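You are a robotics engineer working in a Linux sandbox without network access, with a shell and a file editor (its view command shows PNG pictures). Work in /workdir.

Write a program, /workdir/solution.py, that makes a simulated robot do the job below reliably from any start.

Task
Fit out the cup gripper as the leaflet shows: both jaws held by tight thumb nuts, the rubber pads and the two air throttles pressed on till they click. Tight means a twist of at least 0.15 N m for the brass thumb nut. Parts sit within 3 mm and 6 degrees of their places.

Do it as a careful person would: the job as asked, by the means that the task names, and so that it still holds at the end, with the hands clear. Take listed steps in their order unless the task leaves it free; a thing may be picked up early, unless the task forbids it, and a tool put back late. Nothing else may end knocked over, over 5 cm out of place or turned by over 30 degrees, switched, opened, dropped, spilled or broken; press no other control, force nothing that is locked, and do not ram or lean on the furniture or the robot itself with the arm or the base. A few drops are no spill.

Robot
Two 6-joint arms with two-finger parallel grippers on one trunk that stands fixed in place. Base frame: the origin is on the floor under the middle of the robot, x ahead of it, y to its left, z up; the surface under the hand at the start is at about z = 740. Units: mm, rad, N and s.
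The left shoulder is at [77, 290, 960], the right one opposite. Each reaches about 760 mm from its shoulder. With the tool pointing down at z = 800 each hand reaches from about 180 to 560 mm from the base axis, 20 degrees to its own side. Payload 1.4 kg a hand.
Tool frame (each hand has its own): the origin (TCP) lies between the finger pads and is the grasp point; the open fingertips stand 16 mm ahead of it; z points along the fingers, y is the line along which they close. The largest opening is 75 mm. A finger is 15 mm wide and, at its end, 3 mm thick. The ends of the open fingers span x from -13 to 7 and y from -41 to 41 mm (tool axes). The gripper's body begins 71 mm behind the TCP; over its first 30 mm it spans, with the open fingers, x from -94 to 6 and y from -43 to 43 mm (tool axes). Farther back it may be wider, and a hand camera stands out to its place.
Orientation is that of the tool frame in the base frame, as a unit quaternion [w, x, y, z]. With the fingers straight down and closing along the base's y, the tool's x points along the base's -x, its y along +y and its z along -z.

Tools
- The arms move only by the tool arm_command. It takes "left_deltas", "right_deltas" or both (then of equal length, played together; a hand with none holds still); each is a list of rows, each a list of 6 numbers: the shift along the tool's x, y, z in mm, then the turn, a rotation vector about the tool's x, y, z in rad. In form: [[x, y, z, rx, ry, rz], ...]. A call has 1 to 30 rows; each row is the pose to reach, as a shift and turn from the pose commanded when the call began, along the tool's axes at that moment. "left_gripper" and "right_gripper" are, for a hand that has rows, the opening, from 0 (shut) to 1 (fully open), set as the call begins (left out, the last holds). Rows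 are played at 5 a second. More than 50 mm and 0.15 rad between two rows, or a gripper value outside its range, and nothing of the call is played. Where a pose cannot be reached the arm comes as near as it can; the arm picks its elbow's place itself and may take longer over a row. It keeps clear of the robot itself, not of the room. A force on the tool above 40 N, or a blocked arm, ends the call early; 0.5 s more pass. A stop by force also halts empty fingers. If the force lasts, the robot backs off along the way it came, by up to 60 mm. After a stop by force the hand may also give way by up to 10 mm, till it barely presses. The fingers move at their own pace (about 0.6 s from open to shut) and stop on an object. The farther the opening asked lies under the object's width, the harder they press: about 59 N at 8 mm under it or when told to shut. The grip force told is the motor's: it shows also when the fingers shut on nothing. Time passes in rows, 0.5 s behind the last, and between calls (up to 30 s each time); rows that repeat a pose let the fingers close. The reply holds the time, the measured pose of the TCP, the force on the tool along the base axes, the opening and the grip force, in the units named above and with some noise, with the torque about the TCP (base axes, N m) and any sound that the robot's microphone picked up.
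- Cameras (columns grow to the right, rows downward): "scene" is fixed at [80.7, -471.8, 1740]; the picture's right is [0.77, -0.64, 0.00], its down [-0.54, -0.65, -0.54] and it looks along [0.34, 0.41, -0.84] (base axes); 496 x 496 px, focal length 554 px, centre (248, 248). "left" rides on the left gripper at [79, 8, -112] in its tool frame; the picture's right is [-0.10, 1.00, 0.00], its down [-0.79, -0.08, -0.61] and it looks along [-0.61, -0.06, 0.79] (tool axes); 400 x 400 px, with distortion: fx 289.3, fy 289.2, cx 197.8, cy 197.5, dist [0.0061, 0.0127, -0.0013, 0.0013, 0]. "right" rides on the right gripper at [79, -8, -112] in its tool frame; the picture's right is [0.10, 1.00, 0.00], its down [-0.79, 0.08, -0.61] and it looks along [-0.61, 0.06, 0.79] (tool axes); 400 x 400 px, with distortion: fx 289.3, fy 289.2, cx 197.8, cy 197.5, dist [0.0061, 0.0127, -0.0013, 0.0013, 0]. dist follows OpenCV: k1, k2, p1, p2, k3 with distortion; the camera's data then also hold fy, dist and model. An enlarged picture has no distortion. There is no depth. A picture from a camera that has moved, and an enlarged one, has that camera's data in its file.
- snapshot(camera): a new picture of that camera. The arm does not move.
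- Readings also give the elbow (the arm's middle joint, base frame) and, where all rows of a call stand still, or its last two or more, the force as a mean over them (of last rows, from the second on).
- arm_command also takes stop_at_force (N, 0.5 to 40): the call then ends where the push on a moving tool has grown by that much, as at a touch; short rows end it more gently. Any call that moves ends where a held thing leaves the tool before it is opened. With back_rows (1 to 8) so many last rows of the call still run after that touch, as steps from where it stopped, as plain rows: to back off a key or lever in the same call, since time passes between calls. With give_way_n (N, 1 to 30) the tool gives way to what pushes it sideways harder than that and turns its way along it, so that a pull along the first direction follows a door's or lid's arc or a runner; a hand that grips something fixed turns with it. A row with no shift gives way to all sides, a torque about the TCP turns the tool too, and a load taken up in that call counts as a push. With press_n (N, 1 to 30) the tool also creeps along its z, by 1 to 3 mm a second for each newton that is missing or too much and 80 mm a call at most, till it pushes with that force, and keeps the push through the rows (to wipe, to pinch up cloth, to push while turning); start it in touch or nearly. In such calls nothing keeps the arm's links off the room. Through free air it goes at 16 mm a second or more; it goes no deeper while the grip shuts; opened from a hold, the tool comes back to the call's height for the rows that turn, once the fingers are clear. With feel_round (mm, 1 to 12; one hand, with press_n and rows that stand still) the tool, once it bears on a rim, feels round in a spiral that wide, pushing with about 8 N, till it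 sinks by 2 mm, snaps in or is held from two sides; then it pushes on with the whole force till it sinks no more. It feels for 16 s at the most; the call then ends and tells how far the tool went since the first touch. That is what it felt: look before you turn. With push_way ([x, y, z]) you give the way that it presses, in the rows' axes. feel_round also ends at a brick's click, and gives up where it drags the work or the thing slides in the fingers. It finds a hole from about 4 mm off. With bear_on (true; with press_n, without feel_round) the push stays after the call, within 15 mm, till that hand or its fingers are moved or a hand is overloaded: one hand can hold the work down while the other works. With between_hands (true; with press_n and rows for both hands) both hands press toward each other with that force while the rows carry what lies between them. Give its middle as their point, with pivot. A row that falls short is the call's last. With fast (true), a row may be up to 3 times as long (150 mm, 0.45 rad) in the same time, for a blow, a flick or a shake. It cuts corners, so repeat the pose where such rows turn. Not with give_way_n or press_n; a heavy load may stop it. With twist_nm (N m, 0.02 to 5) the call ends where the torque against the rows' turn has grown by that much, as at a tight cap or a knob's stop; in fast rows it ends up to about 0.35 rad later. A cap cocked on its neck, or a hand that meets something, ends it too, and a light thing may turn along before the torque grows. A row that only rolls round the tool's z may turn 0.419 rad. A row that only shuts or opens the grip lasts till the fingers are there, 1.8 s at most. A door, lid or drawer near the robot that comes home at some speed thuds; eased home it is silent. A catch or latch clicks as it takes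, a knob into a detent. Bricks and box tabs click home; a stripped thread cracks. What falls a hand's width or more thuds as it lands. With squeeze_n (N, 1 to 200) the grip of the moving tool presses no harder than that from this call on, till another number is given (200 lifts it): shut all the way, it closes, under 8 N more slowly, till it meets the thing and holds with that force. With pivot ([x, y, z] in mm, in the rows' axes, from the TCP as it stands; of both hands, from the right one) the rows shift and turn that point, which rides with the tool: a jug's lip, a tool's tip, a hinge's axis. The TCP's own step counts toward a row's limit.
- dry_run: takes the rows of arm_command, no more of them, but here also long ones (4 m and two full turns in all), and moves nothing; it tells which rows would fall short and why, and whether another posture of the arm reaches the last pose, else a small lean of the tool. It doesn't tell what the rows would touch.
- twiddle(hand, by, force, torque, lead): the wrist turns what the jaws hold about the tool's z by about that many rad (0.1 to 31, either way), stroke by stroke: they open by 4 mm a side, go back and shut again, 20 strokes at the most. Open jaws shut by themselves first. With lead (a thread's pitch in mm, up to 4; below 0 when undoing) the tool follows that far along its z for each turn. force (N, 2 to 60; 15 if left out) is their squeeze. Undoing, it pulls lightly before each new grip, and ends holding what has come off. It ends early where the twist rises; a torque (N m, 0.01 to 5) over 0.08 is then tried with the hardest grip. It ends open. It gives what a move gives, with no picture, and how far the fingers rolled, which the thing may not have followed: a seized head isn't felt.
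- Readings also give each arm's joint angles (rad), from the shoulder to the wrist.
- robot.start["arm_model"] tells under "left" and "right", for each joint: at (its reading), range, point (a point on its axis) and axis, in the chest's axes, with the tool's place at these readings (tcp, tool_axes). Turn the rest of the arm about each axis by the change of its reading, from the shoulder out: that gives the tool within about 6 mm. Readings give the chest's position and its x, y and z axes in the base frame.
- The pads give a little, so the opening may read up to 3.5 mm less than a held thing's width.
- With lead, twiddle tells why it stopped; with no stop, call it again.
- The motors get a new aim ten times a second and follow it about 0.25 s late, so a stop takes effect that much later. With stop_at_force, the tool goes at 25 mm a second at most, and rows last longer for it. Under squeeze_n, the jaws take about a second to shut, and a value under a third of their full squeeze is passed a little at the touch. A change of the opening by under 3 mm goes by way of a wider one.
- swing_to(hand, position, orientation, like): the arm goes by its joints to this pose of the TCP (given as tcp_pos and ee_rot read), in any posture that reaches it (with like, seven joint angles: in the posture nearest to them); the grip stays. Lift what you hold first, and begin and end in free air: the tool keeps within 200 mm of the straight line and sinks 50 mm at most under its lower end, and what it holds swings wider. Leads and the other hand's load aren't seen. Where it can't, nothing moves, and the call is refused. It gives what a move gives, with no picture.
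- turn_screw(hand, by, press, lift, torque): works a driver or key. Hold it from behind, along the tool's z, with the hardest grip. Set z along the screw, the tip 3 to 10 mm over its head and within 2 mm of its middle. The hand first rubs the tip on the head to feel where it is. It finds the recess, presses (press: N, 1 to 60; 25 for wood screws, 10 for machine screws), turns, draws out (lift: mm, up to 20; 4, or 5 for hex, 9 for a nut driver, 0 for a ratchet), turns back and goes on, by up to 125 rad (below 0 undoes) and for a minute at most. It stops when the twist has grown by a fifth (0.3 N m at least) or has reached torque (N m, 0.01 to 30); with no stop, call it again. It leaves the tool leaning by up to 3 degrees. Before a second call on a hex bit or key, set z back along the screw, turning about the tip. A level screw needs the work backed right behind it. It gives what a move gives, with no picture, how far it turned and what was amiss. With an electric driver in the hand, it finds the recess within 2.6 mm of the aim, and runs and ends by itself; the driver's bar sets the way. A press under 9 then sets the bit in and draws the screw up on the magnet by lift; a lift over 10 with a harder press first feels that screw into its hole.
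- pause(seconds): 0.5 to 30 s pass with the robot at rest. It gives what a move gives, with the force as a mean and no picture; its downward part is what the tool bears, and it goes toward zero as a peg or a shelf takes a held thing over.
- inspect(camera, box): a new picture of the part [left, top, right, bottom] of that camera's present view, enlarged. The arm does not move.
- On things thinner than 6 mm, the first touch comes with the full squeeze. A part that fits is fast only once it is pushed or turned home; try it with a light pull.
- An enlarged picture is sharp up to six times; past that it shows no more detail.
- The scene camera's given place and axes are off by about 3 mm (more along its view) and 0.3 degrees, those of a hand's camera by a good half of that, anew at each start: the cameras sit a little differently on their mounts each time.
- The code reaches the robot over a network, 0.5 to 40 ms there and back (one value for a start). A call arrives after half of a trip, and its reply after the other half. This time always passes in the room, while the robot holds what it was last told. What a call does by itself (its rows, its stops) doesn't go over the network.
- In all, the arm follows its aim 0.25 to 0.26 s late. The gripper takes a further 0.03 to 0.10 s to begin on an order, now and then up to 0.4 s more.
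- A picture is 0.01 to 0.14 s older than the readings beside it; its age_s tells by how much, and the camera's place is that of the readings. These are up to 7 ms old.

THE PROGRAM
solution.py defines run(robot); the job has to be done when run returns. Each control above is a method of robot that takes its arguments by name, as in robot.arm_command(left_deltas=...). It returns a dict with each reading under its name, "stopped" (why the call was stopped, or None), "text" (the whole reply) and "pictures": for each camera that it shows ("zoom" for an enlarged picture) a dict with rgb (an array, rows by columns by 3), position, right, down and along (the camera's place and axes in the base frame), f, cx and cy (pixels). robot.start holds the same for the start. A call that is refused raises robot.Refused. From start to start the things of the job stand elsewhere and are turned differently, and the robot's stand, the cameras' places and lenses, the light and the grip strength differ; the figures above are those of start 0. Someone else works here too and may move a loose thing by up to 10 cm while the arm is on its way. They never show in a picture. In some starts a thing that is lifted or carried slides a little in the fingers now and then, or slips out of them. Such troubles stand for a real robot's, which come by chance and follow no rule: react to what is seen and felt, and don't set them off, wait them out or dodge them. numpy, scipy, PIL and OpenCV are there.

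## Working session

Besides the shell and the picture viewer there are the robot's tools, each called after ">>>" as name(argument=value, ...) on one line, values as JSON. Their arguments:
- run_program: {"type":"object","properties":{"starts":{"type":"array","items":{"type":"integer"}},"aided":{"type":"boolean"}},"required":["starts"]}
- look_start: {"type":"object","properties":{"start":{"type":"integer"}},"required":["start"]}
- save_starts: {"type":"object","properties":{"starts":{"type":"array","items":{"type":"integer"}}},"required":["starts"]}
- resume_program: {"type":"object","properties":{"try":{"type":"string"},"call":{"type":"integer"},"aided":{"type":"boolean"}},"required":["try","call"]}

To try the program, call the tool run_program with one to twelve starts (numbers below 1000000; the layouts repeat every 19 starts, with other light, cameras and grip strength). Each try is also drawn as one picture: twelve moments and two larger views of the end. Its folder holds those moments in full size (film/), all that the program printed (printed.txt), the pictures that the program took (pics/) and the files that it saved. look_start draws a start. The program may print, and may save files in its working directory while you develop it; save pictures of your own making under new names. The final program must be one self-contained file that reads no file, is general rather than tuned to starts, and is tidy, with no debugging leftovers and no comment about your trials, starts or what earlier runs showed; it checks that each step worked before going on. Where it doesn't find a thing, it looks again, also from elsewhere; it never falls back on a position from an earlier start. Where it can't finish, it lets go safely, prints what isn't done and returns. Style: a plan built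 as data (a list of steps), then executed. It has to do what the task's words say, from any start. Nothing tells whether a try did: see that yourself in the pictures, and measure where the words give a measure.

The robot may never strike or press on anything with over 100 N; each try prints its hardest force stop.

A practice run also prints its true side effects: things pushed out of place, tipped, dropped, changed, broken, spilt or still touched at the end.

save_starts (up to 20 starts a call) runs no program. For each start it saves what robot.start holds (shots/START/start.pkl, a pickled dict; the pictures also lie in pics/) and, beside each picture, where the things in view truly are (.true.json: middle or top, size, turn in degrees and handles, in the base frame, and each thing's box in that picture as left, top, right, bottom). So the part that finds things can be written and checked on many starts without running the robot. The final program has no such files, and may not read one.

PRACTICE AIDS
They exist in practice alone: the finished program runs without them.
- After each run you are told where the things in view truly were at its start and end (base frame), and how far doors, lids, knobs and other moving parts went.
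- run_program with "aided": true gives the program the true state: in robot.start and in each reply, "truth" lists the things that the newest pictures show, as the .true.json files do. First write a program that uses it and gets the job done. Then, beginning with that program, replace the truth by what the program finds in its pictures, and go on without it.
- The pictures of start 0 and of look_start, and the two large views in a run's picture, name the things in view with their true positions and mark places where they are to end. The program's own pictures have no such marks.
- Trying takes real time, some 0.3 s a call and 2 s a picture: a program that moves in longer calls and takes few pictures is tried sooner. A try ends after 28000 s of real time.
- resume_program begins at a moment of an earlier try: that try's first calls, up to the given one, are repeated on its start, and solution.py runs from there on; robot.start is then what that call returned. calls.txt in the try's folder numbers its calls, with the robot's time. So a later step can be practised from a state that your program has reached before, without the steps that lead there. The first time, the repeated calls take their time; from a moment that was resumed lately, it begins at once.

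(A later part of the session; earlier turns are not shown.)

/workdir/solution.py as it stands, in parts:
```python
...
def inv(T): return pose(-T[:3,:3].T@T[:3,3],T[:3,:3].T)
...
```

```bash
mkdir -p /workdir/src; cd /workdir/src
cat > a_geometry.py <<'E'
"""Fits out the cup gripper: two jaws, two thumb nuts, four rubber pads, two air throttles.

Everything is found with the hand cameras, by matching the outlines of solid models to the
pictures. The fixture doubles as the target on which the arms' joint readings are corrected.
The job is the list PLAN at the end of this file; each step is checked before the next begins.
Poses are 4 x 4 matrices; units are mm, rad and N.
"""
import itertools
from collections import namedtuple

import cv2
import numpy as np
from numpy.linalg import inv, norm
from scipy.ndimage import gaussian_filter1d
from scipy.optimize import least_squares
from scipy.spatial import ConvexHull
from scipy.spatial.transform import Rotation

TABLE = 740.0
X, Y, Z = range(3)
UP = np.array([0.0, 0.0, 1.0])


class Setback(Exception):
    """An action did not go as planned; the step may be tried again."""


# ---------------------------------------------------------------- poses

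def unit(v):
    return v / (norm(v, axis=-1, keepdims=True) + 1e-12)


def dot(a, b):
    return (a * b).sum(-1)


def shift(x=0.0, y=0.0, z=0.0):
    offset = np.stack(np.broadcast_arrays(x, y, z), -1)
    pose = np.tile(np.eye(4), offset.shape[:-1] + (1, 1))
    pose[..., :3, 3] = offset
    return pose


def turn(axis, angle):
    pose = np.tile(np.eye(4), np.shape(angle) + (1, 1))
    i, j = (axis + 1) % 3, (axis + 2) % 3
    pose[..., i, i] = pose[..., j, j] = np.cos(angle)
    pose[..., j, i], pose[..., i, j] = np.sin(angle), -np.sin(angle)
    return pose


def make_pose(position, rotation):
    pose = shift(*position)
    pose[:3, :3] = rotation.as_matrix()
    return pose


def from_row(row):
    """The pose of a shift and a rotation vector."""
    return make_pose(row[:3], Rotation.from_rotvec(row[3:]))


def to_row(pose):
    return np.concatenate([pose[..., :3, 3], Rotation.from_matrix(pose[..., :3, :3]).as_rotvec()], -1)


def apply(pose, points):
    return np.asarray(points, float) @ pose[:3, :3].T + pose[:3, 3]


def heading(pose):
    return np.arctan2(pose[1, 0], pose[0, 0])


def lean(pose):
    """The angle between a pose's z axis and the upright."""
    return np.arccos(np.clip(pose[2, 2], -1, 1))


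# ---------------------------------------------------------------- solids

def silhouette(points, tangent, face, other_face, bevel, eye):
    """Outline points of rounded edges, their outward normals, and which of them show as outline."""
    sight = unit(points - eye)
    normal = unit(np.cross(tangent, sight))
    normal *= np.sign(dot(normal, face + other_face))[:, None]
    return points + bevel * normal, normal, dot(face, sight) * dot(other_face, sight) < 0


class Prism:
    """A convex solid between two polygons. Without a colour it only hides and blocks.

    `marks` tells how many outline points the edges get: of the top, the sides and the foot.
    """

    def __init__(self, top, foot, colour=None, marks=(8, 4, 8), bevel=0.0):
        top, foot = np.array(top, float), np.array(foot, float)
        self.colour, self.bevel, self.corners = colour, bevel, np.vstack([top, foot])
        self.planes = np.unique(ConvexHull(self.corners).equations.round(6), axis=0)
        face = unit(np.cross(np.roll(top, -1, 0) - top, foot - top))
        face *= np.sign(dot(top - self.corners.mean(0), face))[:, None]
        before, up = np.roll(face, 1, 0), np.tile(UP, (len(top), 1))
        inward = -bevel * (face + before) / (1 + dot(face, before))[:, None]
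        top, foot = top + inward - bevel * up, foot + inward + bevel * up
        counts = np.concatenate([np.broadcast_to(m, len(top)) for m in marks])
        edge = np.repeat(np.arange(len(counts)), counts)
        along = np.concatenate([(np.arange(n) + 0.5) / max(n, 1) for n in counts])
        start = np.vstack([top, foot, foot])[edge]
        end = np.vstack([np.roll(top, -1, 0), top, np.roll(foot, -1, 0)])[edge]
        self.edges = (start + (end - start) * along[:, None], unit(end - start),
                      np.vstack([face] * 3)[edge], np.vstack([up, before, -up])[edge])

    def outline(self, eye):
        return silhouette(*self.edges, self.bevel, eye)

    def hides(self, eye, points, slack):
        rate = (points - eye) @ self.planes[:, :3].T + 1e-9
        cut = -(self.planes[:, :3] @ eye + self.planes[:, 3] + slack) / rate
        return np.where(rate < 0, cut, 0).max(1).clip(0) < np.where(rate > 0, cut, 1).min(1).clip(None, 1)

    def distance(self, points):
        return (points @ self.planes[:, :3].T + self.planes[:, 3]).max(1)


def slab(polygon, z0, z1, *args, **kwargs):
    return Prism([(*p, z1) for p in polygon], [(*p, z0) for p in polygon], *args, **kwargs)


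def box(x0, x1, y0, y1, *args, **kwargs):
    return slab([(x0, y0), (x1, y0), (x1, y1), (x0, y1)], *args, **kwargs)


class Drum:
    """An upright cylinder. `shows` names its outlines: top, sides, foot, or the whole ring."""

    def __init__(self, x, y, radius, z0, z1, colour=None, shows='top sides', marks=16, bevel=0.0):
        self.axis, self.radius, self.z0, self.z1 = np.array([x, y], float), radius, z0, z1
        self.colour, self.shows, self.bevel = colour, shows, bevel
        angle = (np.arange(marks) + 0.5) * 2 * np.pi / marks
        self.spokes = np.c_[np.cos(angle), np.sin(angle), np.zeros(marks)]
        self.corners = np.vstack([(x, y, z) + radius * self.spokes[::marks // 8] for z in (z0, z1)])

    def outline(self, eye):
        ring, tangent = (self.radius - self.bevel) * self.spokes, np.cross(UP, self.spokes)
        low, high = np.r_[self.axis, self.z0 + self.bevel], np.r_[self.axis, self.z1 - self.bevel]
        found = []
        if 'ring' in self.shows:
            found.append(silhouette(high + ring, tangent, self.spokes, self.spokes, 0, eye)[:2]
                         + (np.ones(len(ring), bool),))
        if 'top' in self.shows:
            found.append(silhouette(high + ring, tangent, self.spokes, UP, self.bevel, eye))
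        if 'foot' in self.shows:
            found.append(silhouette(low + ring, tangent, self.spokes, -UP, self.bevel, eye))
        if 'sides' in self.shows:
            dx, dy = eye[:2] - self.axis
            count = len(ring) // 4
            line = low + (high - low) * ((np.arange(count) + 0.5) / count)[:, None]
            for side in (1, -1):
                angle = np.arctan2(dy, dx) + side * np.arccos(min(1, self.radius / np.hypot(dx, dy)))
                normal = np.tile([np.cos(angle), np.sin(angle), 0], (count, 1))
                found.append((line + self.radius * normal, normal, np.full(count, np.hypot(dx, dy) > self.radius)))
        return [np.concatenate(column) for column in zip(*found)]

    def hides(self, eye, points, slack):
        if self.z1 - self.z0 <= 2 * slack:
            return np.zeros(len(points), bool)
        ray, start = points - eye + 1e-9, eye[:2] - self.axis
        a, b = dot(ray[:, :2], ray[:, :2]), ray[:, :2] @ start
        root = np.sqrt(np.maximum(b * b - a * (start @ start - (self.radius - slack) ** 2), 0))
        cuts = np.sort([(z - eye[2]) / ray[:, 2] for z in (self.z0 + slack, self.z1 - slack)], 0)
        return np.maximum((-b - root) / a, cuts[0]).clip(0) < np.minimum((root - b) / a, cuts[1]).clip(None, 1)

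    def distance(self, points):
        return np.maximum(norm(points[:, :2] - self.axis, axis=1) - self.radius,
                          np.maximum(points[:, 2] - self.z1, self.z0 - points[:, 2]))


class Thing:
    """Solids at a pose in the room."""

    def __init__(self, solids, pose, kind=None):
        self.solids, self.pose, self.kind = solids, pose, kind
        self.corners = np.vstack([solid.corners for solid in solids])
        self.middle = (self.corners.min(0) + self.corners.max(0)) / 2
        self.radius = norm(self.corners - self.middle, axis=1).max()

    @property
    def centre(self):
        return apply(self.pose, self.middle)

    @property
    def points(self):
        return apply(self.pose, self.corners)

    def outline(self, eye):
        """Outline points that the thing does not hide itself, their normals and colours."""
        eye = apply(inv(self.pose), eye)
        found = []
        for index, solid in enumerate(self.solids):
            if solid.colour:
                points, normals, shows = solid.outline(eye)
                found.append((points[shows], normals[shows], np.full(shows.sum(), index)))
        points, normals, owner = (np.concatenate(column) for column in zip(*found))
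        free = ~np.any([solid.hides(eye, points, 0.6) & (owner != index)
                        for index, solid in enumerate(self.solids)], 0)
        colours = np.array([solid.colour or '' for solid in self.solids])[owner]
        return apply(self.pose, points[free]), normals[free] @ self.pose[:3, :3].T, colours[free]

    def hides(self, eye, points, slack=0.0):
        hidden = norm(np.cross(unit(points - eye), self.centre - eye), axis=1) < self.radius - slack
        if hidden.any():
            back = inv(self.pose)
            eye, points = apply(back, eye), apply(back, points[hidden])
            hidden[hidden] = np.any([solid.hides(eye, points, slack) for solid in self.solids], 0)
        return hidden

    def distance(self, points, enough=40.0):
        """How far points (in an array of any shape) are from the thing, told up to `enough`."""
        result = np.full(points.shape[:-1], enough)
        low, high = self.points.min(0) - enough, self.points.max(0) + enough
        near = ((points > low) & (points < high)).all(-1)
        if near.any():
            local = apply(inv(self.pose), points[near])
            result[near] = np.min([solid.distance(local) for solid in self.solids], 0).clip(None, enough)
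        return result


E
cat > b_models.py <<'E'
# ---------------------------------------------------------------- the kit

# The fixture's frame: the middle of its plate, on the table, x toward the air ports.
SLIDER_Y, SLIDER_TOP, BODY_TOP = 33.0, 65.9, 58.1
STUD_X, STUD_TOP = 25.7, 87.1
PORT_X, PORT_SEAT, PORT_TOP = 77.7, 62.1, 72.7
# A jaw's frame: the foot of its stud hole, x toward its root.
JAW_HEIGHT, PIN_TOP = 13.8, 30.4
PINS = ((-63.85, 9.7), (-115.1, 6.3))


def fixture_solids():
    solids = [box(-106.9, 106.9, -84.7, 84.7, 0, 7.75, 'blue', (20, 0, 20), 1.0),
              box(-80.1, -64.5, -61.7, 61.7, 7.75, SLIDER_TOP, 'any', (12, 4, 0), 1.0),
              box(-2.45, 95.7, -60.1, 60.1, 7.75, BODY_TOP, 'any', (15, 4, 0), 3.0),
              box(-2.55, -2.45, -34.5, 34.5, 36.1, 51.7, 'dark', (12, 4, 12))]
    for y, colour in ((SLIDER_Y, 'blue'), (-SLIDER_Y, 'red')):
        solids += [box(0.7, 39.5, y - 14.8, y + 14.8, BODY_TOP, SLIDER_TOP, 'dark', bevel=0.6),
                   Drum(STUD_X, y, 2.87, SLIDER_TOP, STUD_TOP, 'any', bevel=1.2),
                   Drum(STUD_X - 17.1, y, 2.7, SLIDER_TOP, 72.8, 'any', 'sides', 8, 1.2),
                   Drum(PORT_X, y, 14.8, BODY_TOP + 0.1, BODY_TOP + 0.1, colour, 'ring', 32),
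                   Drum(PORT_X, y, 8.0, BODY_TOP, PORT_SEAT),
                   Drum(PORT_X, y, 3.74, PORT_SEAT, PORT_TOP, 'any', bevel=1.0)]
    return solids


def jaw_solids(side):
    """A jaw whose arc bulges toward +y (side 1) or -y (side -1)."""
    def piece(polygon, rim, upright):
        return slab(np.multiply(polygon, (1, side)), 0, JAW_HEIGHT, 'dark', (rim, upright, rim), 0.3)

    def arc(radius, angle):
        return -86.85 + radius * np.sin(angle), -33.0 + radius * np.cos(angle)

    solids = [piece([(-24, -11.9), (12, -11.9), (12, 11.9), (-24, 11.9), (-24, -5.75)],
                    (10, 8, 10, 0, 2), (4, 4, 4, 0, 0)),
              piece([(-50, -5.75), (-24, -5.75), (-24, 11.9), (-52, 11.9)], (8, 0, 8, 0), 0)]
    angles = np.linspace(-0.902, 0.902, 13)
    for a, b in zip(angles, angles[1:]):
        tip = 4 * (a == angles[0])
        solids.append(piece([arc(40.4, a), arc(40.4, b), arc(56.55, b), arc(56.55, a)],
                            (2, 0, 2, tip), (tip, 0, 0, tip)))
    solids += [Drum(x, side * y, 4.05, JAW_HEIGHT, PIN_TOP, 'any', bevel=2.25) for x, y in PINS]
    return solids + [Drum(x, 0, radius, JAW_HEIGHT, JAW_HEIGHT, 'any', 'ring')
                     for x, radius in ((0, 3.45), (-17.1, 3.0))]


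def throttle_solids(colour):
    return [Drum(0, 0, 8.73, 0, 11, colour, 'sides foot', 48),
            Drum(0, 0, 8.73, 10, 18.6, colour, 'top sides', 40, 0.4),
            Drum(0, 0, 6.9, 18.6, 25.4, 'any', bevel=0.8),
            Drum(0, 0, 2.0, 25.4, 28.6),
            Drum(0, 0, 4.9, 28.6, 34.2, 'any', marks=24, bevel=0.8)]


NUT_SOLIDS = [Drum(0, 0, 9.0, 0, 3.36),
              Drum(0, 0, 10.7, 3.36, 14, 'brass', 'top sides foot', 64),
              Drum(0, 0, 3.3, 14, 14, 'any', 'ring', 24)]
PAD_SOLIDS = [Drum(0, 0, 9.67, 0, 14, 'orange', 'sides foot', 48, 0.45),
              Drum(0, 0, 9.67, 10, 25.3, 'orange', 'top sides', 48, 2.5)]

# A part is gripped across `width` at `grip_x`, with the fingertips `grip_z` above its foot.
# Its foot meets the pin that it goes on when it is `entry` above its seat.
Kind = namedtuple('Kind', 'name colour solids count round width grip_x grip_z entry')
LEFT_JAW = Kind('left jaw', 'dark', jaw_solids(1), 1, False, 23.8, -11, 3.5, STUD_TOP - SLIDER_TOP)
RIGHT_JAW = LEFT_JAW._replace(name='right jaw', solids=jaw_solids(-1))
NUT = Kind('thumb nut', 'brass', NUT_SOLIDS, 2, True, 21.4, 0, 3.5, STUD_TOP - SLIDER_TOP - JAW_HEIGHT)
PAD = Kind('rubber pad', 'orange', PAD_SOLIDS, 4, True, 19.4, 0, 7.0, PIN_TOP - JAW_HEIGHT)
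BLUE_THROTTLE = Kind('blue throttle', 'blue', throttle_solids('blue'), 1, True, 17.5, 0, 4.5, PORT_TOP - PORT_SEAT)
RED_THROTTLE = BLUE_THROTTLE._replace(name='red throttle', colour='red', solids=throttle_solids('red'))
KINDS = (LEFT_JAW, RIGHT_JAW, NUT, PAD, BLUE_THROTTLE, RED_THROTTLE)

# Sections of a finger in the tool frame: z, x of its back, y of its inner and outer faces.
FINGER = np.array([(13.2, -6.0, -0.2, 2.5), (0.2, -18.1, 0.1, 4.8), (-13.8, -30.6, 0.85, 7.3),
                   (-32.8, -47.3, 1.9, 15.1), (-53, -95, 2.0, 24), (-71, -95, 2.0, 24)])
FINGER_FRONT = 6.6


def hand_solids(opening):
    solids = [box(-94, 9, -62, 62, -100, -64)]
    for side in (1, -1):
        sections = [[(x, side * (opening / 2 + y), z) for x, y in
                     ((back, inner), (FINGER_FRONT, inner), (FINGER_FRONT, outer), (back, outer))]
                    for z, back, inner, outer in FINGER]
        solids += [Prism(sections[i], sections[i + 1], 'dark' if i < 3 else None, (4 * (i == 0), 10, 0))
                   for i in range(len(FINGER) - 1)]
    return solids


def hand_points(opening):
    """Points on the fingers, the gripper's body, the camera and its line of sight."""
    points = list(itertools.product((-94, -44, 7), (-45, -15, 15, 45), (-70,)))
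    points += itertools.product((73, 88, 103), (-20, 0, 20), (-107, -123, -139))
    points += [(x, 0, z) for x in (15, 30, 45, 60) for z in (-120, -1.4 * x)]
    for z in np.linspace(-53, 13, 9):
        back, outer = (np.interp(z, FINGER[::-1, 0], FINGER[::-1, column]) for column in (1, 3))
        across = [side * (opening / 2 + y) for side in (1, -1) for y in (0, outer)]
        points += itertools.product(np.linspace(back, FINGER_FRONT, 3), across, (z,))
    return np.array(points)


E
cat > c_vision.py <<'E'
# ---------------------------------------------------------------- seeing

class View:
    """A picture and the pose of the camera that took it."""

    def __init__(self, picture, pose):
        self.image = cv2.GaussianBlur(np.asarray(picture['rgb'], np.float32), (0, 0), 0.7)
        self.size, self.focal = len(self.image), picture['f']
        self.middle = np.array([picture['cx'], picture['cy']]) - 0.5
        self.axes, self.eye = pose[:3, :3], pose[:3, 3]

    def local(self, points):
        return (points - self.eye) @ self.axes

    def pixels(self, points):
        local = self.local(points)
        return self.middle + self.focal * local[..., :2] / np.maximum(local[..., 2:], 1)

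    def rays(self, pixels):
        return unit(np.insert((pixels - self.middle) / self.focal, 2, 1, axis=-1) @ self.axes.T)

    def on_level(self, pixels, z):
        """Where the rays through pixels meet the height z."""
        rays = self.rays(pixels)
        return self.eye + rays * (z - self.eye[2]) / np.minimum(rays[..., 2:], -1e-3)

    def shows(self, points, screens, border=3):
        pixels = self.pixels(points)
        shown = ((pixels > border) & (pixels < self.size - 1 - border)).all(1) & (self.local(points)[:, 2] > 20)
        for screen in screens:
            shown[shown] = ~screen.hides(self.eye, points[shown], 0.3)
        return shown

    def sample(self, pixels):
        pixels = pixels.astype(np.float32)
        return cv2.remap(self.image, pixels[..., 0], pixels[..., 1], cv2.INTER_LINEAR,
                         borderMode=cv2.BORDER_REPLICATE)

    def blobs(self, screens):
        """Yields the colour and the pixels of each patch that stands out from the table."""
        coarse = np.mgrid[2:self.size:4, 2:self.size:4].T
        ground = self.on_level(coarse.reshape(-1, 2), TABLE)
        free = (self.shows(ground, screens, 0) & on_bench(ground)).reshape(coarse.shape[:2]).astype(np.uint8)
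        free = cv2.resize(cv2.erode(free, np.ones((3, 3))), (self.size, self.size)) > 0
        if not free.any():
            return
        level = np.log(self.image + 12)
        red, green, blue = np.moveaxis(level - np.median(level[free], 0), -1, 0)
        warm, yellow = red - green, green - blue
        masks = {'orange': (warm > 0.5) & (yellow > 0.25), 'red': (warm > 0.4) & (yellow < 0.25),
                 'brass': (warm < 0.5) & (yellow > 0.35) & (yellow > 1.6 * warm), 'blue': yellow + warm < -0.55,
                 'dark': (green < -0.9) & (np.abs(warm) < 0.25) & (np.abs(yellow) < 0.25)}
        for colour, mask in masks.items():
            mask = cv2.morphologyEx((mask & free).astype(np.uint8), cv2.MORPH_OPEN, np.ones((2, 2)))
            count, labels = cv2.connectedComponents(cv2.dilate(mask, np.ones((5, 5))))
            for label in range(1, count):
                yield colour, np.argwhere((labels == label) & (mask > 0))[:, ::-1] - 0.5


def on_bench(points):
    """Whether points lie over the part of the table that the arms can work on."""
    return (points[..., X] > 190) & (np.hypot(points[..., X] - 60, np.abs(points[..., Y]) - 300) < 790)


def tint(rgb, colour):
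    """A measure that is higher on things of that colour than beside them."""
    red, green, blue = np.moveaxis(rgb, -1, 0)
    total = red + green + blue + 30
    if colour == 'dark':
        return -np.log(total) / 1.2
    if colour == 'blue':
        return np.clip((blue - red) / total / 0.25, 0, 1)
    if colour == 'brass':
        return np.clip(((green - blue) / total - 0.07) / 0.12, 0, 1)
    return np.clip(((red - green) / total - 0.1) / 0.2, 0, 1)


def find_edges(view, things, screens, reach):
    """Seeks the picture's edge within `reach` pixels of each outline point of the things.

    Returns the points, their normals in the picture, the edges' places along them, and weights.
    """
    found = []
    for thing in things:
        outline = thing.outline(view.eye)
        shown = view.shows(outline[0], [other for other in (*things, *screens) if other is not thing])
        found.append([column[shown] for column in outline])
    points, normals, colours = (np.concatenate(column) for column in zip(*found))
    pixels, normals = view.pixels(points), unit((normals @ view.axes)[:, :2])
    if not len(points):
        return points, normals, np.zeros(0), np.zeros(0)
    steps = np.arange(-int(reach) - 3, int(reach) + 3.1, 0.5)
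    lines = pixels[:, None] + steps[:, None] * normals[:, None]
    aside = (normals[:, ::-1] * (1, -1))[:, None]
    profile = sum(view.sample(lines + k * aside) for k in (-1, 0, 1)) / 3
    slope, steps = norm(profile[:, 6:-2] - profile[:, 2:-6], axis=2), steps[4:-4]
    weight = np.minimum(slope / 40, 1)
    for colour in set(colours) - {'any'}:
        rows = colours == colour
        level = tint(profile[rows], colour)
        weight[rows] = np.clip((level[:, :-8] - level[:, 8:]) / 0.4, 0, 1) * np.minimum(slope[rows] / 15, 1)
    score = (weight * np.sqrt(slope) * np.exp(-(steps / reach) ** 2))[:, 1:-1]
    score *= (slope[:, 1:-1] >= slope[:, :-2]) & (slope[:, 1:-1] > slope[:, 2:])
    rows, best = np.arange(len(points)), score.argmax(1) + 1
    a, b, c = (slope[rows, best + k] for k in (-1, 0, 1))
    offset = steps[best] + 0.5 * np.clip(0.5 * (a - c) / np.minimum(a - 2 * b + c, -1e-6), -1, 1)
    return points, normals, dot(pixels, normals) + offset, weight[rows, best] * (score.max(1) > 0)


Match = namedtuple('Match', 'motion quality count')


def match(views, things, screens, spread, reach, pivot=None):
    """Finds the rigid motion that lays the things' outlines on the edges in the views.

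    `spread` is how far the things may be off (three shifts, three turns about the pivot) and
    `reach` how far from the outlines edges are sought at first. The quality of the match is
    the share of the outline that has an edge under it in the end.
    """
    pivot = things[0].centre if pivot is None else pivot
    stiffness = 1 / np.square(spread)
    scales = [view.focal / norm(pivot - view.eye) for view in views]
    row, motion, hits = np.zeros(6), np.eye(4), []
    for span in np.geomspace(reach, 0.3, 2 + int(2.2 * np.log(reach / 0.3))):
        moved = [Thing(thing.solids, motion @ thing.pose) for thing in things]
        spans = [max(2.0, span * scale) for scale in scales]
        edges = [find_edges(view, moved, screens, s) for view, s in zip(views, spans)]
        undo = inv(motion)
        for _ in range(4):
            matrix, pull, hits = np.diag(stiffness), -stiffness * row, []
            for view, s, (points, normals, places, weights) in zip(views, spans, edges):
                points = apply(motion @ undo, points)
                local, miss = view.local(points), (places - dot(view.pixels(points), normals)) / (0.35 * s)
                rate = np.c_[normals, -dot(normals, local[:, :2]) / local[:, 2]] @ view.axes.T
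                rate *= view.focal / local[:, 2:] / (0.35 * s)
                rate = np.c_[rate, np.cross(points - pivot - row[:3], rate)]
                trust = weights / (1 + miss ** 2) ** 2
                matrix, pull = matrix + rate.T @ (rate * trust[:, None]), pull + rate.T @ (trust * miss)
                hits += list((np.abs(miss) < 1.7) & (weights > 0.15))
            row = row + np.linalg.solve(matrix, pull)
            motion = shift(*pivot) @ from_row(row) @ shift(*-pivot)
    sketch(views, things, screens, motion, hits, row)  #DBG
    return Match(motion, sum(hits) / max(len(hits), 20), len(hits))


STANDING = (5, 5, 2, 0.01, 0.01, 0.1)       # how far a part on the table may be from where it seems to be


def guesses(kind, view, pixels):
    """Yields the poses in which a part of that kind could have made a patch."""
    middle = Thing(kind.solids, np.eye(4)).middle
    ground = view.on_level(pixels, TABLE + (middle[Z] if kind is PAD else 8))
    centre = ground.mean(0)
    area = len(pixels) * (view.local(centre)[Z] / view.focal) ** 2
    if kind.round and 70 < area < 1200:
        yield shift(centre[X], centre[Y], TABLE)
    if not kind.round and 1200 < area < 9000:
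        way = np.linalg.svd(ground - centre, full_matrices=False)[2][0]
        low, high = np.percentile((ground - centre) @ way, (0.5, 99.5))
        ends = [(low + high) / 2] if high - low > 132 else [low + 73, high - 73]
        for along, flip in itertools.product(ends, (0, np.pi)):
            if 80 < high - low < 185:
                x, y, _ = centre + along * way
                yield shift(x, y, TABLE) @ turn(Z, np.arctan2(way[Y], way[X]) + flip) @ shift(*-middle[:2])


E
cat > d_arm.py <<'E'
# ---------------------------------------------------------------- an arm

DOWN = turn(Y, np.pi)
PINCH = shift(0.5, 0, 9.5)                  # the middle of the fingertips' faces, in the tool frame
UPPER_ARM, FOREARM, FOREARM_BEND = 264.0, np.hypot(245, 60), np.arctan2(60, 245)
LINKS = (shift(20), shift(z=UPPER_ARM) @ turn(Y, -np.pi / 2), shift(245, 0, 60), shift(74), np.eye(4),
         shift(166.3, 0, -44) @ turn(Y, np.pi / 2))
JOINT_AXES = (Z, Y, Y, Y, Z, X)
LOWEST = np.array([-1.9, -1.4, 0.50, -1.50, -1.50, -2.03])
HIGHEST = np.array([1.9, 1.95, 2.85, 1.50, 1.50, 2.03])
RESERVE = np.array([0.3, 0.2, 0.20, 0.05, 0.08, 0.08])      # plans keep this far from the joints' ends
STIFFNESS = np.array([80e3, 80e3, 80e3, 10e3, 10e3, 10e3])  # N mm per rad
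SHAKE = np.array([0.004, 0.012, -0.012, 0.012, 0.005, 0.005])
FADING = np.outer([1, -0.83, 0.67, -0.54, 0.42, -0.33, 0.25, -0.17, 0], SHAKE)
CRUISE = TABLE + 150                        # the fingertips travel at this height or above it
FULL_OPENING = 75.0


def stance(x, y, z, yaw, tilt):
    """The hand with its fingertips at a point, leaning by `tilt` so that it points along `yaw`."""
    return shift(x, y, z) @ turn(Z, yaw) @ turn(Y, -tilt) @ DOWN @ inv(PINCH)


class Arm:
    """One arm with its gripper and camera. Poses given to it and by it are true ones."""

    def __init__(self, robot, side):
        self.robot, self.side, self.reply = robot, side, robot.start
        self.sign = 1 if side == 'left' else -1
        self.base = np.round(robot.start['chest position']) + (60, 300 * self.sign, 0)
        self.aim = self.reading             # what the robot was last told, in terms of its readings
        self.adrift = True                  # whether the robot's own aim may differ from that
        self.offsets = np.zeros(6)          # true joint angles less their readings
        self.skew = np.eye(4)               # the error that is left near the present work
        self.opening = FULL_OPENING
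        self.held = None                    # the part in the hand, with its pose in the tool frame
        picture = robot.start['pictures'][side]
        axes = Rotation.from_matrix(np.transpose([picture[key] for key in ('right', 'down', 'along')]))
        self.mount = inv(self.reading) @ make_pose(picture['position'], axes)
        self.lens = picture

    def read(self, name):
        return np.array(self.reply[f'{self.side}_{name}'])

    @property
    def reading(self):
        return make_pose(self.read('tcp_pos'), Rotation.from_quat(np.roll(self.read('ee_rot'), -1)))

    @property
    def pose(self):
        return self.true(self.reading)

    @property
    def hand(self):
        return Thing(hand_solids(max(self.read('width'), self.held.kind.width + 1 if self.held else 0)), self.pose)

    @property
    def load(self):
        """The part in the hand, with its pose in the room."""
        return Thing(self.held.solids, self.pose @ self.held.pose, self.held.kind)

    # kinematics

    def frames(self, angles):
        """The frame of each joint, and last that of the tool."""
        frames = [shift(*self.base)]
        for axis, angle, link in zip(JOINT_AXES, np.moveaxis(angles, -1, 0), LINKS):
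            frames.append(frames[-1] @ turn(axis, angle) @ link)
        return frames

    def solve(self, pose):
        """Joint angles for poses. Beyond the arm's reach the elbow's angle is out of its range."""
        wrist = shift(*-self.base) @ pose @ inv(LINKS[-1])
        swing = np.arctan2(wrist[..., Y, 3], wrist[..., X, 3])
        wrist = turn(Z, -swing) @ wrist
        pitch = np.arctan2(-wrist[..., Z, X], wrist[..., X, X])
        out, high = wrist[..., X, 3] - 20 - 74 * np.cos(pitch), wrist[..., Z, 3] + 74 * np.sin(pitch)
        cosine = (out ** 2 + high ** 2 - UPPER_ARM ** 2 - FOREARM ** 2) / (2 * UPPER_ARM * FOREARM)
        bend = np.arccos(np.clip(cosine, -1, np.cos(LOWEST[2] - FOREARM_BEND)))
        shoulder = np.arctan2(out, high) - np.arctan2(FOREARM * np.sin(bend), UPPER_ARM + FOREARM * np.cos(bend))
        elbow = bend + FOREARM_BEND
        return np.stack([swing, shoulder, elbow - (cosine - np.cos(bend)), pitch - shoulder - elbow + np.pi / 2,
                         np.arcsin(np.clip(wrist[..., Y, X], -1, 1)),
                         np.arctan2(-wrist[..., Y, Z], wrist[..., Y, Y])], -1)

    def true(self, reading):
        return self.skew @ self.frames(self.solve(reading) + self.offsets)[-1]

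    def angles(self, pose):
        """The joint readings at which the hand truly is at a pose."""
        return self.solve(inv(self.skew) @ pose) - self.offsets

    def room(self, pose):
        """How far each joint is from the end of what plans may use of it."""
        angles = self.angles(pose)
        return np.minimum(angles - LOWEST, HIGHEST - angles) - RESERVE

    def strain(self, pose):
        """How awkward poses are for the arm; 100 and more where it does not get there."""
        room, angles = self.room(pose), self.angles(pose)
        short = -room.min(-1)
        cost = np.exp(-room.clip(0) / 0.15).sum(-1) + 0.3 * (angles[..., 4:] ** 2).sum(-1)
        return cost + np.where(short > 0, 100 + 100 * short, 0)

    def raised(self, pose, height):
        """A pose lifted, and drawn toward the shoulder as far as the arm's length asks."""
        inward = unit((self.base - pose[:3, 3])[:2])
        poses = shift(*np.outer(inward, np.arange(0, 150, 3)), height) @ pose
        return poses[np.argmax(self.room(poses)[:, 2] > -0.1)]

    def pressing(self, pose, force):
        """The joint aims at which the soft arm, held at a pose, presses straight down."""
        angles = self.angles(pose)
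        frames = self.frames(angles)
        tip = (frames[-1] @ PINCH)[:3, 3]
        levers = [np.cross(frame[:3, axis], tip - frame[:3, 3])[Z] for frame, axis in zip(frames, JOINT_AXES)]
        return angles - force * np.array(levers) / STIFFNESS

    def route(self, poses):
        """Joint angles, closely spaced, along arcs about the shoulder from the aim through poses."""
        marks = []
        for pose in (self.true(self.aim), *poses):
            x, y, z = (pose @ PINCH)[:3, 3] - self.base
            swing = np.arctan2(y, x)
            attitude = Rotation.from_matrix((turn(Z, -swing) @ pose @ DOWN)[:3, :3])
            marks.append([swing, np.hypot(x, y), z, *attitude.as_euler('ZYX')])
        dense = np.vstack([np.linspace(a, b, 60) for a, b in zip(marks, marks[1:])])
        dense = gaussian_filter1d(np.pad(dense, ((20, 20), (0, 0)), 'edge'), 5, 0, mode='nearest')
        swing, out, z, yaw, pitch, bank = dense.T
        return self.angles(shift(*self.base) @ turn(Z, swing) @ shift(out, 0, z) @ turn(Z, yaw)
                           @ turn(Y, pitch) @ turn(X, bank) @ DOWN @ inv(PINCH)).clip(LOWEST, HIGHEST)

    def paced(self, angles, pace):
        """Picks rows from a dense route so that the arm starts and stops gently."""
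        poses = self.frames(angles)[-1]
        steps = to_row(inv(poses[:-1]) @ poses[1:])
        effort = np.max([norm(steps[:, :3], axis=1) / 42, norm(steps[:, 3:], axis=1) / 0.135,
                         np.abs(np.diff(angles[:, :4], axis=0)).max(1) / 0.12], 0) / pace
        done = np.r_[0, np.cumsum(effort + 1e-9)]
        count = int(np.ceil(done[-1] + min(2.0, 1.5 * done[-1])))
        speed = np.minimum(np.minimum(np.arange(count), np.arange(count)[::-1]) + 0.5, 2)
        marks = done[-1] * np.cumsum(speed) / speed.sum()
        return np.column_stack([np.interp(marks, done, column) for column in angles.T])

    # motion

    def play(self, angles, **options):
        """Sends rows of joint aims to the robot."""
        poses = self.frames(np.clip(angles, LOWEST, HIGHEST))[-1]
        for first in range(0, len(poses), 30):
            chunk = poses[first:first + 30]
            self.reply = self.robot.arm_command(**options, **{
                f'{self.side}_deltas': to_row(inv(self.aim) @ chunk).tolist(),
                f'{self.side}_gripper': self.opening / FULL_OPENING})
            self.aim = chunk[-1]
            trouble = self.reply['stopped'] or next((key for key in self.reply if 'out of reach' in key), None)
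            if trouble:
                note('trouble', self.reply['text'])  #DBG
                self.aim, self.adrift = self.reading, True
                raise Setback(trouble)

    def move(self, *poses, pace=1.0, settle=False, **options):
        """Moves through poses. To settle, it ends with a fading shake that frees sticking joints."""
        angles = self.paced(self.route(poses), pace)
        self.play(np.vstack([angles, angles[-1] + FADING]) if settle else angles, **options)

    def aloft(self, pose):
        return self.raised(pose, max(0.0, CRUISE - (pose @ PINCH)[Z, 3]))

    def travel(self, pose, **options):
        """Moves to a pose by way of the free air above the work."""
        if self.adrift:
            self.move(self.aloft(self.pose))
            turned = np.roll(Rotation.from_matrix(self.aim[:3, :3]).as_quat(), 1)
            self.reply = self.robot.swing_to(hand=self.side, position=self.aim[:3, 3].tolist(),
                                             orientation=turned.tolist(), like=self.read('joint angles').tolist())
            self.adrift = False
        self.skew = np.eye(4)
        self.move(self.aloft(self.true(self.aim)), self.aloft(pose), pose, **options)

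    def grip(self, opening, **options):
        self.opening = opening
        self.play([self.solve(self.aim)], **options)

    def park(self):
        rest = stance(290, 440 * self.sign, TABLE + 210, 0.55 * self.sign, 0.1)
        if norm((self.pose - rest)[:3, 3]) > 30:
            self.travel(rest)

    # camera

    def look(self, points=None, margin=0.0):
        """Takes a picture; with points, one that is enlarged to hold them and a margin round them."""
        lens = View(self.lens, self.pose @ self.mount)
        half, middle = lens.size / 2, np.full(2, lens.size / 2)
        if points is not None:
            pixels = lens.pixels(points).clip(0, lens.size)
            extra = margin * lens.focal / norm(points.mean(0) - lens.eye)
            half = np.clip(np.ptp(pixels, axis=0).max() / 2 + extra, lens.size / 12, half)
            middle = np.clip((pixels.min(0) + pixels.max(0)) / 2, half, lens.size - half)
        reply = self.robot.inspect(camera=self.side, box=np.r_[middle - half, middle + half].tolist())
        return View(reply['pictures']['zoom'], self.pose @ self.mount)

    def find_fingers(self):
        """Learns how the camera sits on the hand from how the fingers show in its picture."""
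        found = match([self.look()], [self.hand], [], (3, 3, 3, 0.004, 0.004, 0.004), 6)
        note('fingers', self.side, found.quality, to_row(inv(self.pose) @ found.motion @ self.pose))  #DBG
        if found.quality > 0.6:
            self.mount = inv(self.pose) @ inv(found.motion) @ self.pose @ self.mount
        return found.quality > 0.6


E
cd ..; python3 - <<'E'
import pickle,json
print(open('runs/009_start19/pics/004_zoom.json').read()); print(open('runs/009_start19/pics/005_zoom.json').read())
E
grep -n "inspect" runs/00[2-5]*/solution.py | head -5; head -c 1500 runs/003_start1/printed.txt
```

```text
{"position": [-22.8, -869.9, 1131.6], "right": [0.8358, -0.549, 0.0], "down": [-0.143, -0.2177, -0.9655], "along": [0.5301, 0.8069, -0.2604], "f": 1200.1, "cx": 186.0, "cy": 355.6, "age_s": 0.117}
{"position": [-22.8, -869.9, 1131.6], "right": [0.8358, -0.549, 0.0], "down": [-0.143, -0.2177, -0.9655], "along": [0.5301, 0.8069, -0.2604], "f": 3094.0, "cx": 36.6, "cy": 188.3, "age_s": 0.104}
runs/003_start1/solution.py:3:        r=robot.inspect(camera="scene",box=box)
runs/004_start18/solution.py:3:        r=robot.inspect(camera="scene",box=box)
runs/005_start0/solution.py:14:    t=time.time(); r=robot.inspect(camera='left',box=[100,100,300,300]); show('insp',r,t); print(r['text'],{k:v for k,v in r['pictures']['zoom'].items() if k!='rgb'},r['pictures']['zoom']['rgb'].shape)
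runs/005_start0/solution.py:15:    t=time.time(); r=robot.inspect(camera='left',box=[100,100,300,200]); show('insp',r,t); print(r['text'],{k:v for k,v in r['pictures']['zoom'].items() if k!='rgb'},r['pictures']['zoom']['rgb'].shape)
4.28 times; it has an f, cx and cy of its own (496, 496, 3)
4.96 times; it has an f, cx and cy of its own (496, 496, 3)
5.17 times; it has an f, cx and cy of its own (496, 496, 3)
5.17 times; it has an f, cx and cy of its own (496, 496, 3)
3.97 times; it has an f, cx and cy of its own (496, 496, 3)
5.98 times; it has an f, cx and cy of its own (496, 496, 3)
4.13 times; it has an f, cx and cy of its own (496, 496, 3)
5.98 times; it has an f, cx and cy of its own (496, 496, 3)
2.92 times; it has an f, cx and cy of its own (496, 496, 3)
```

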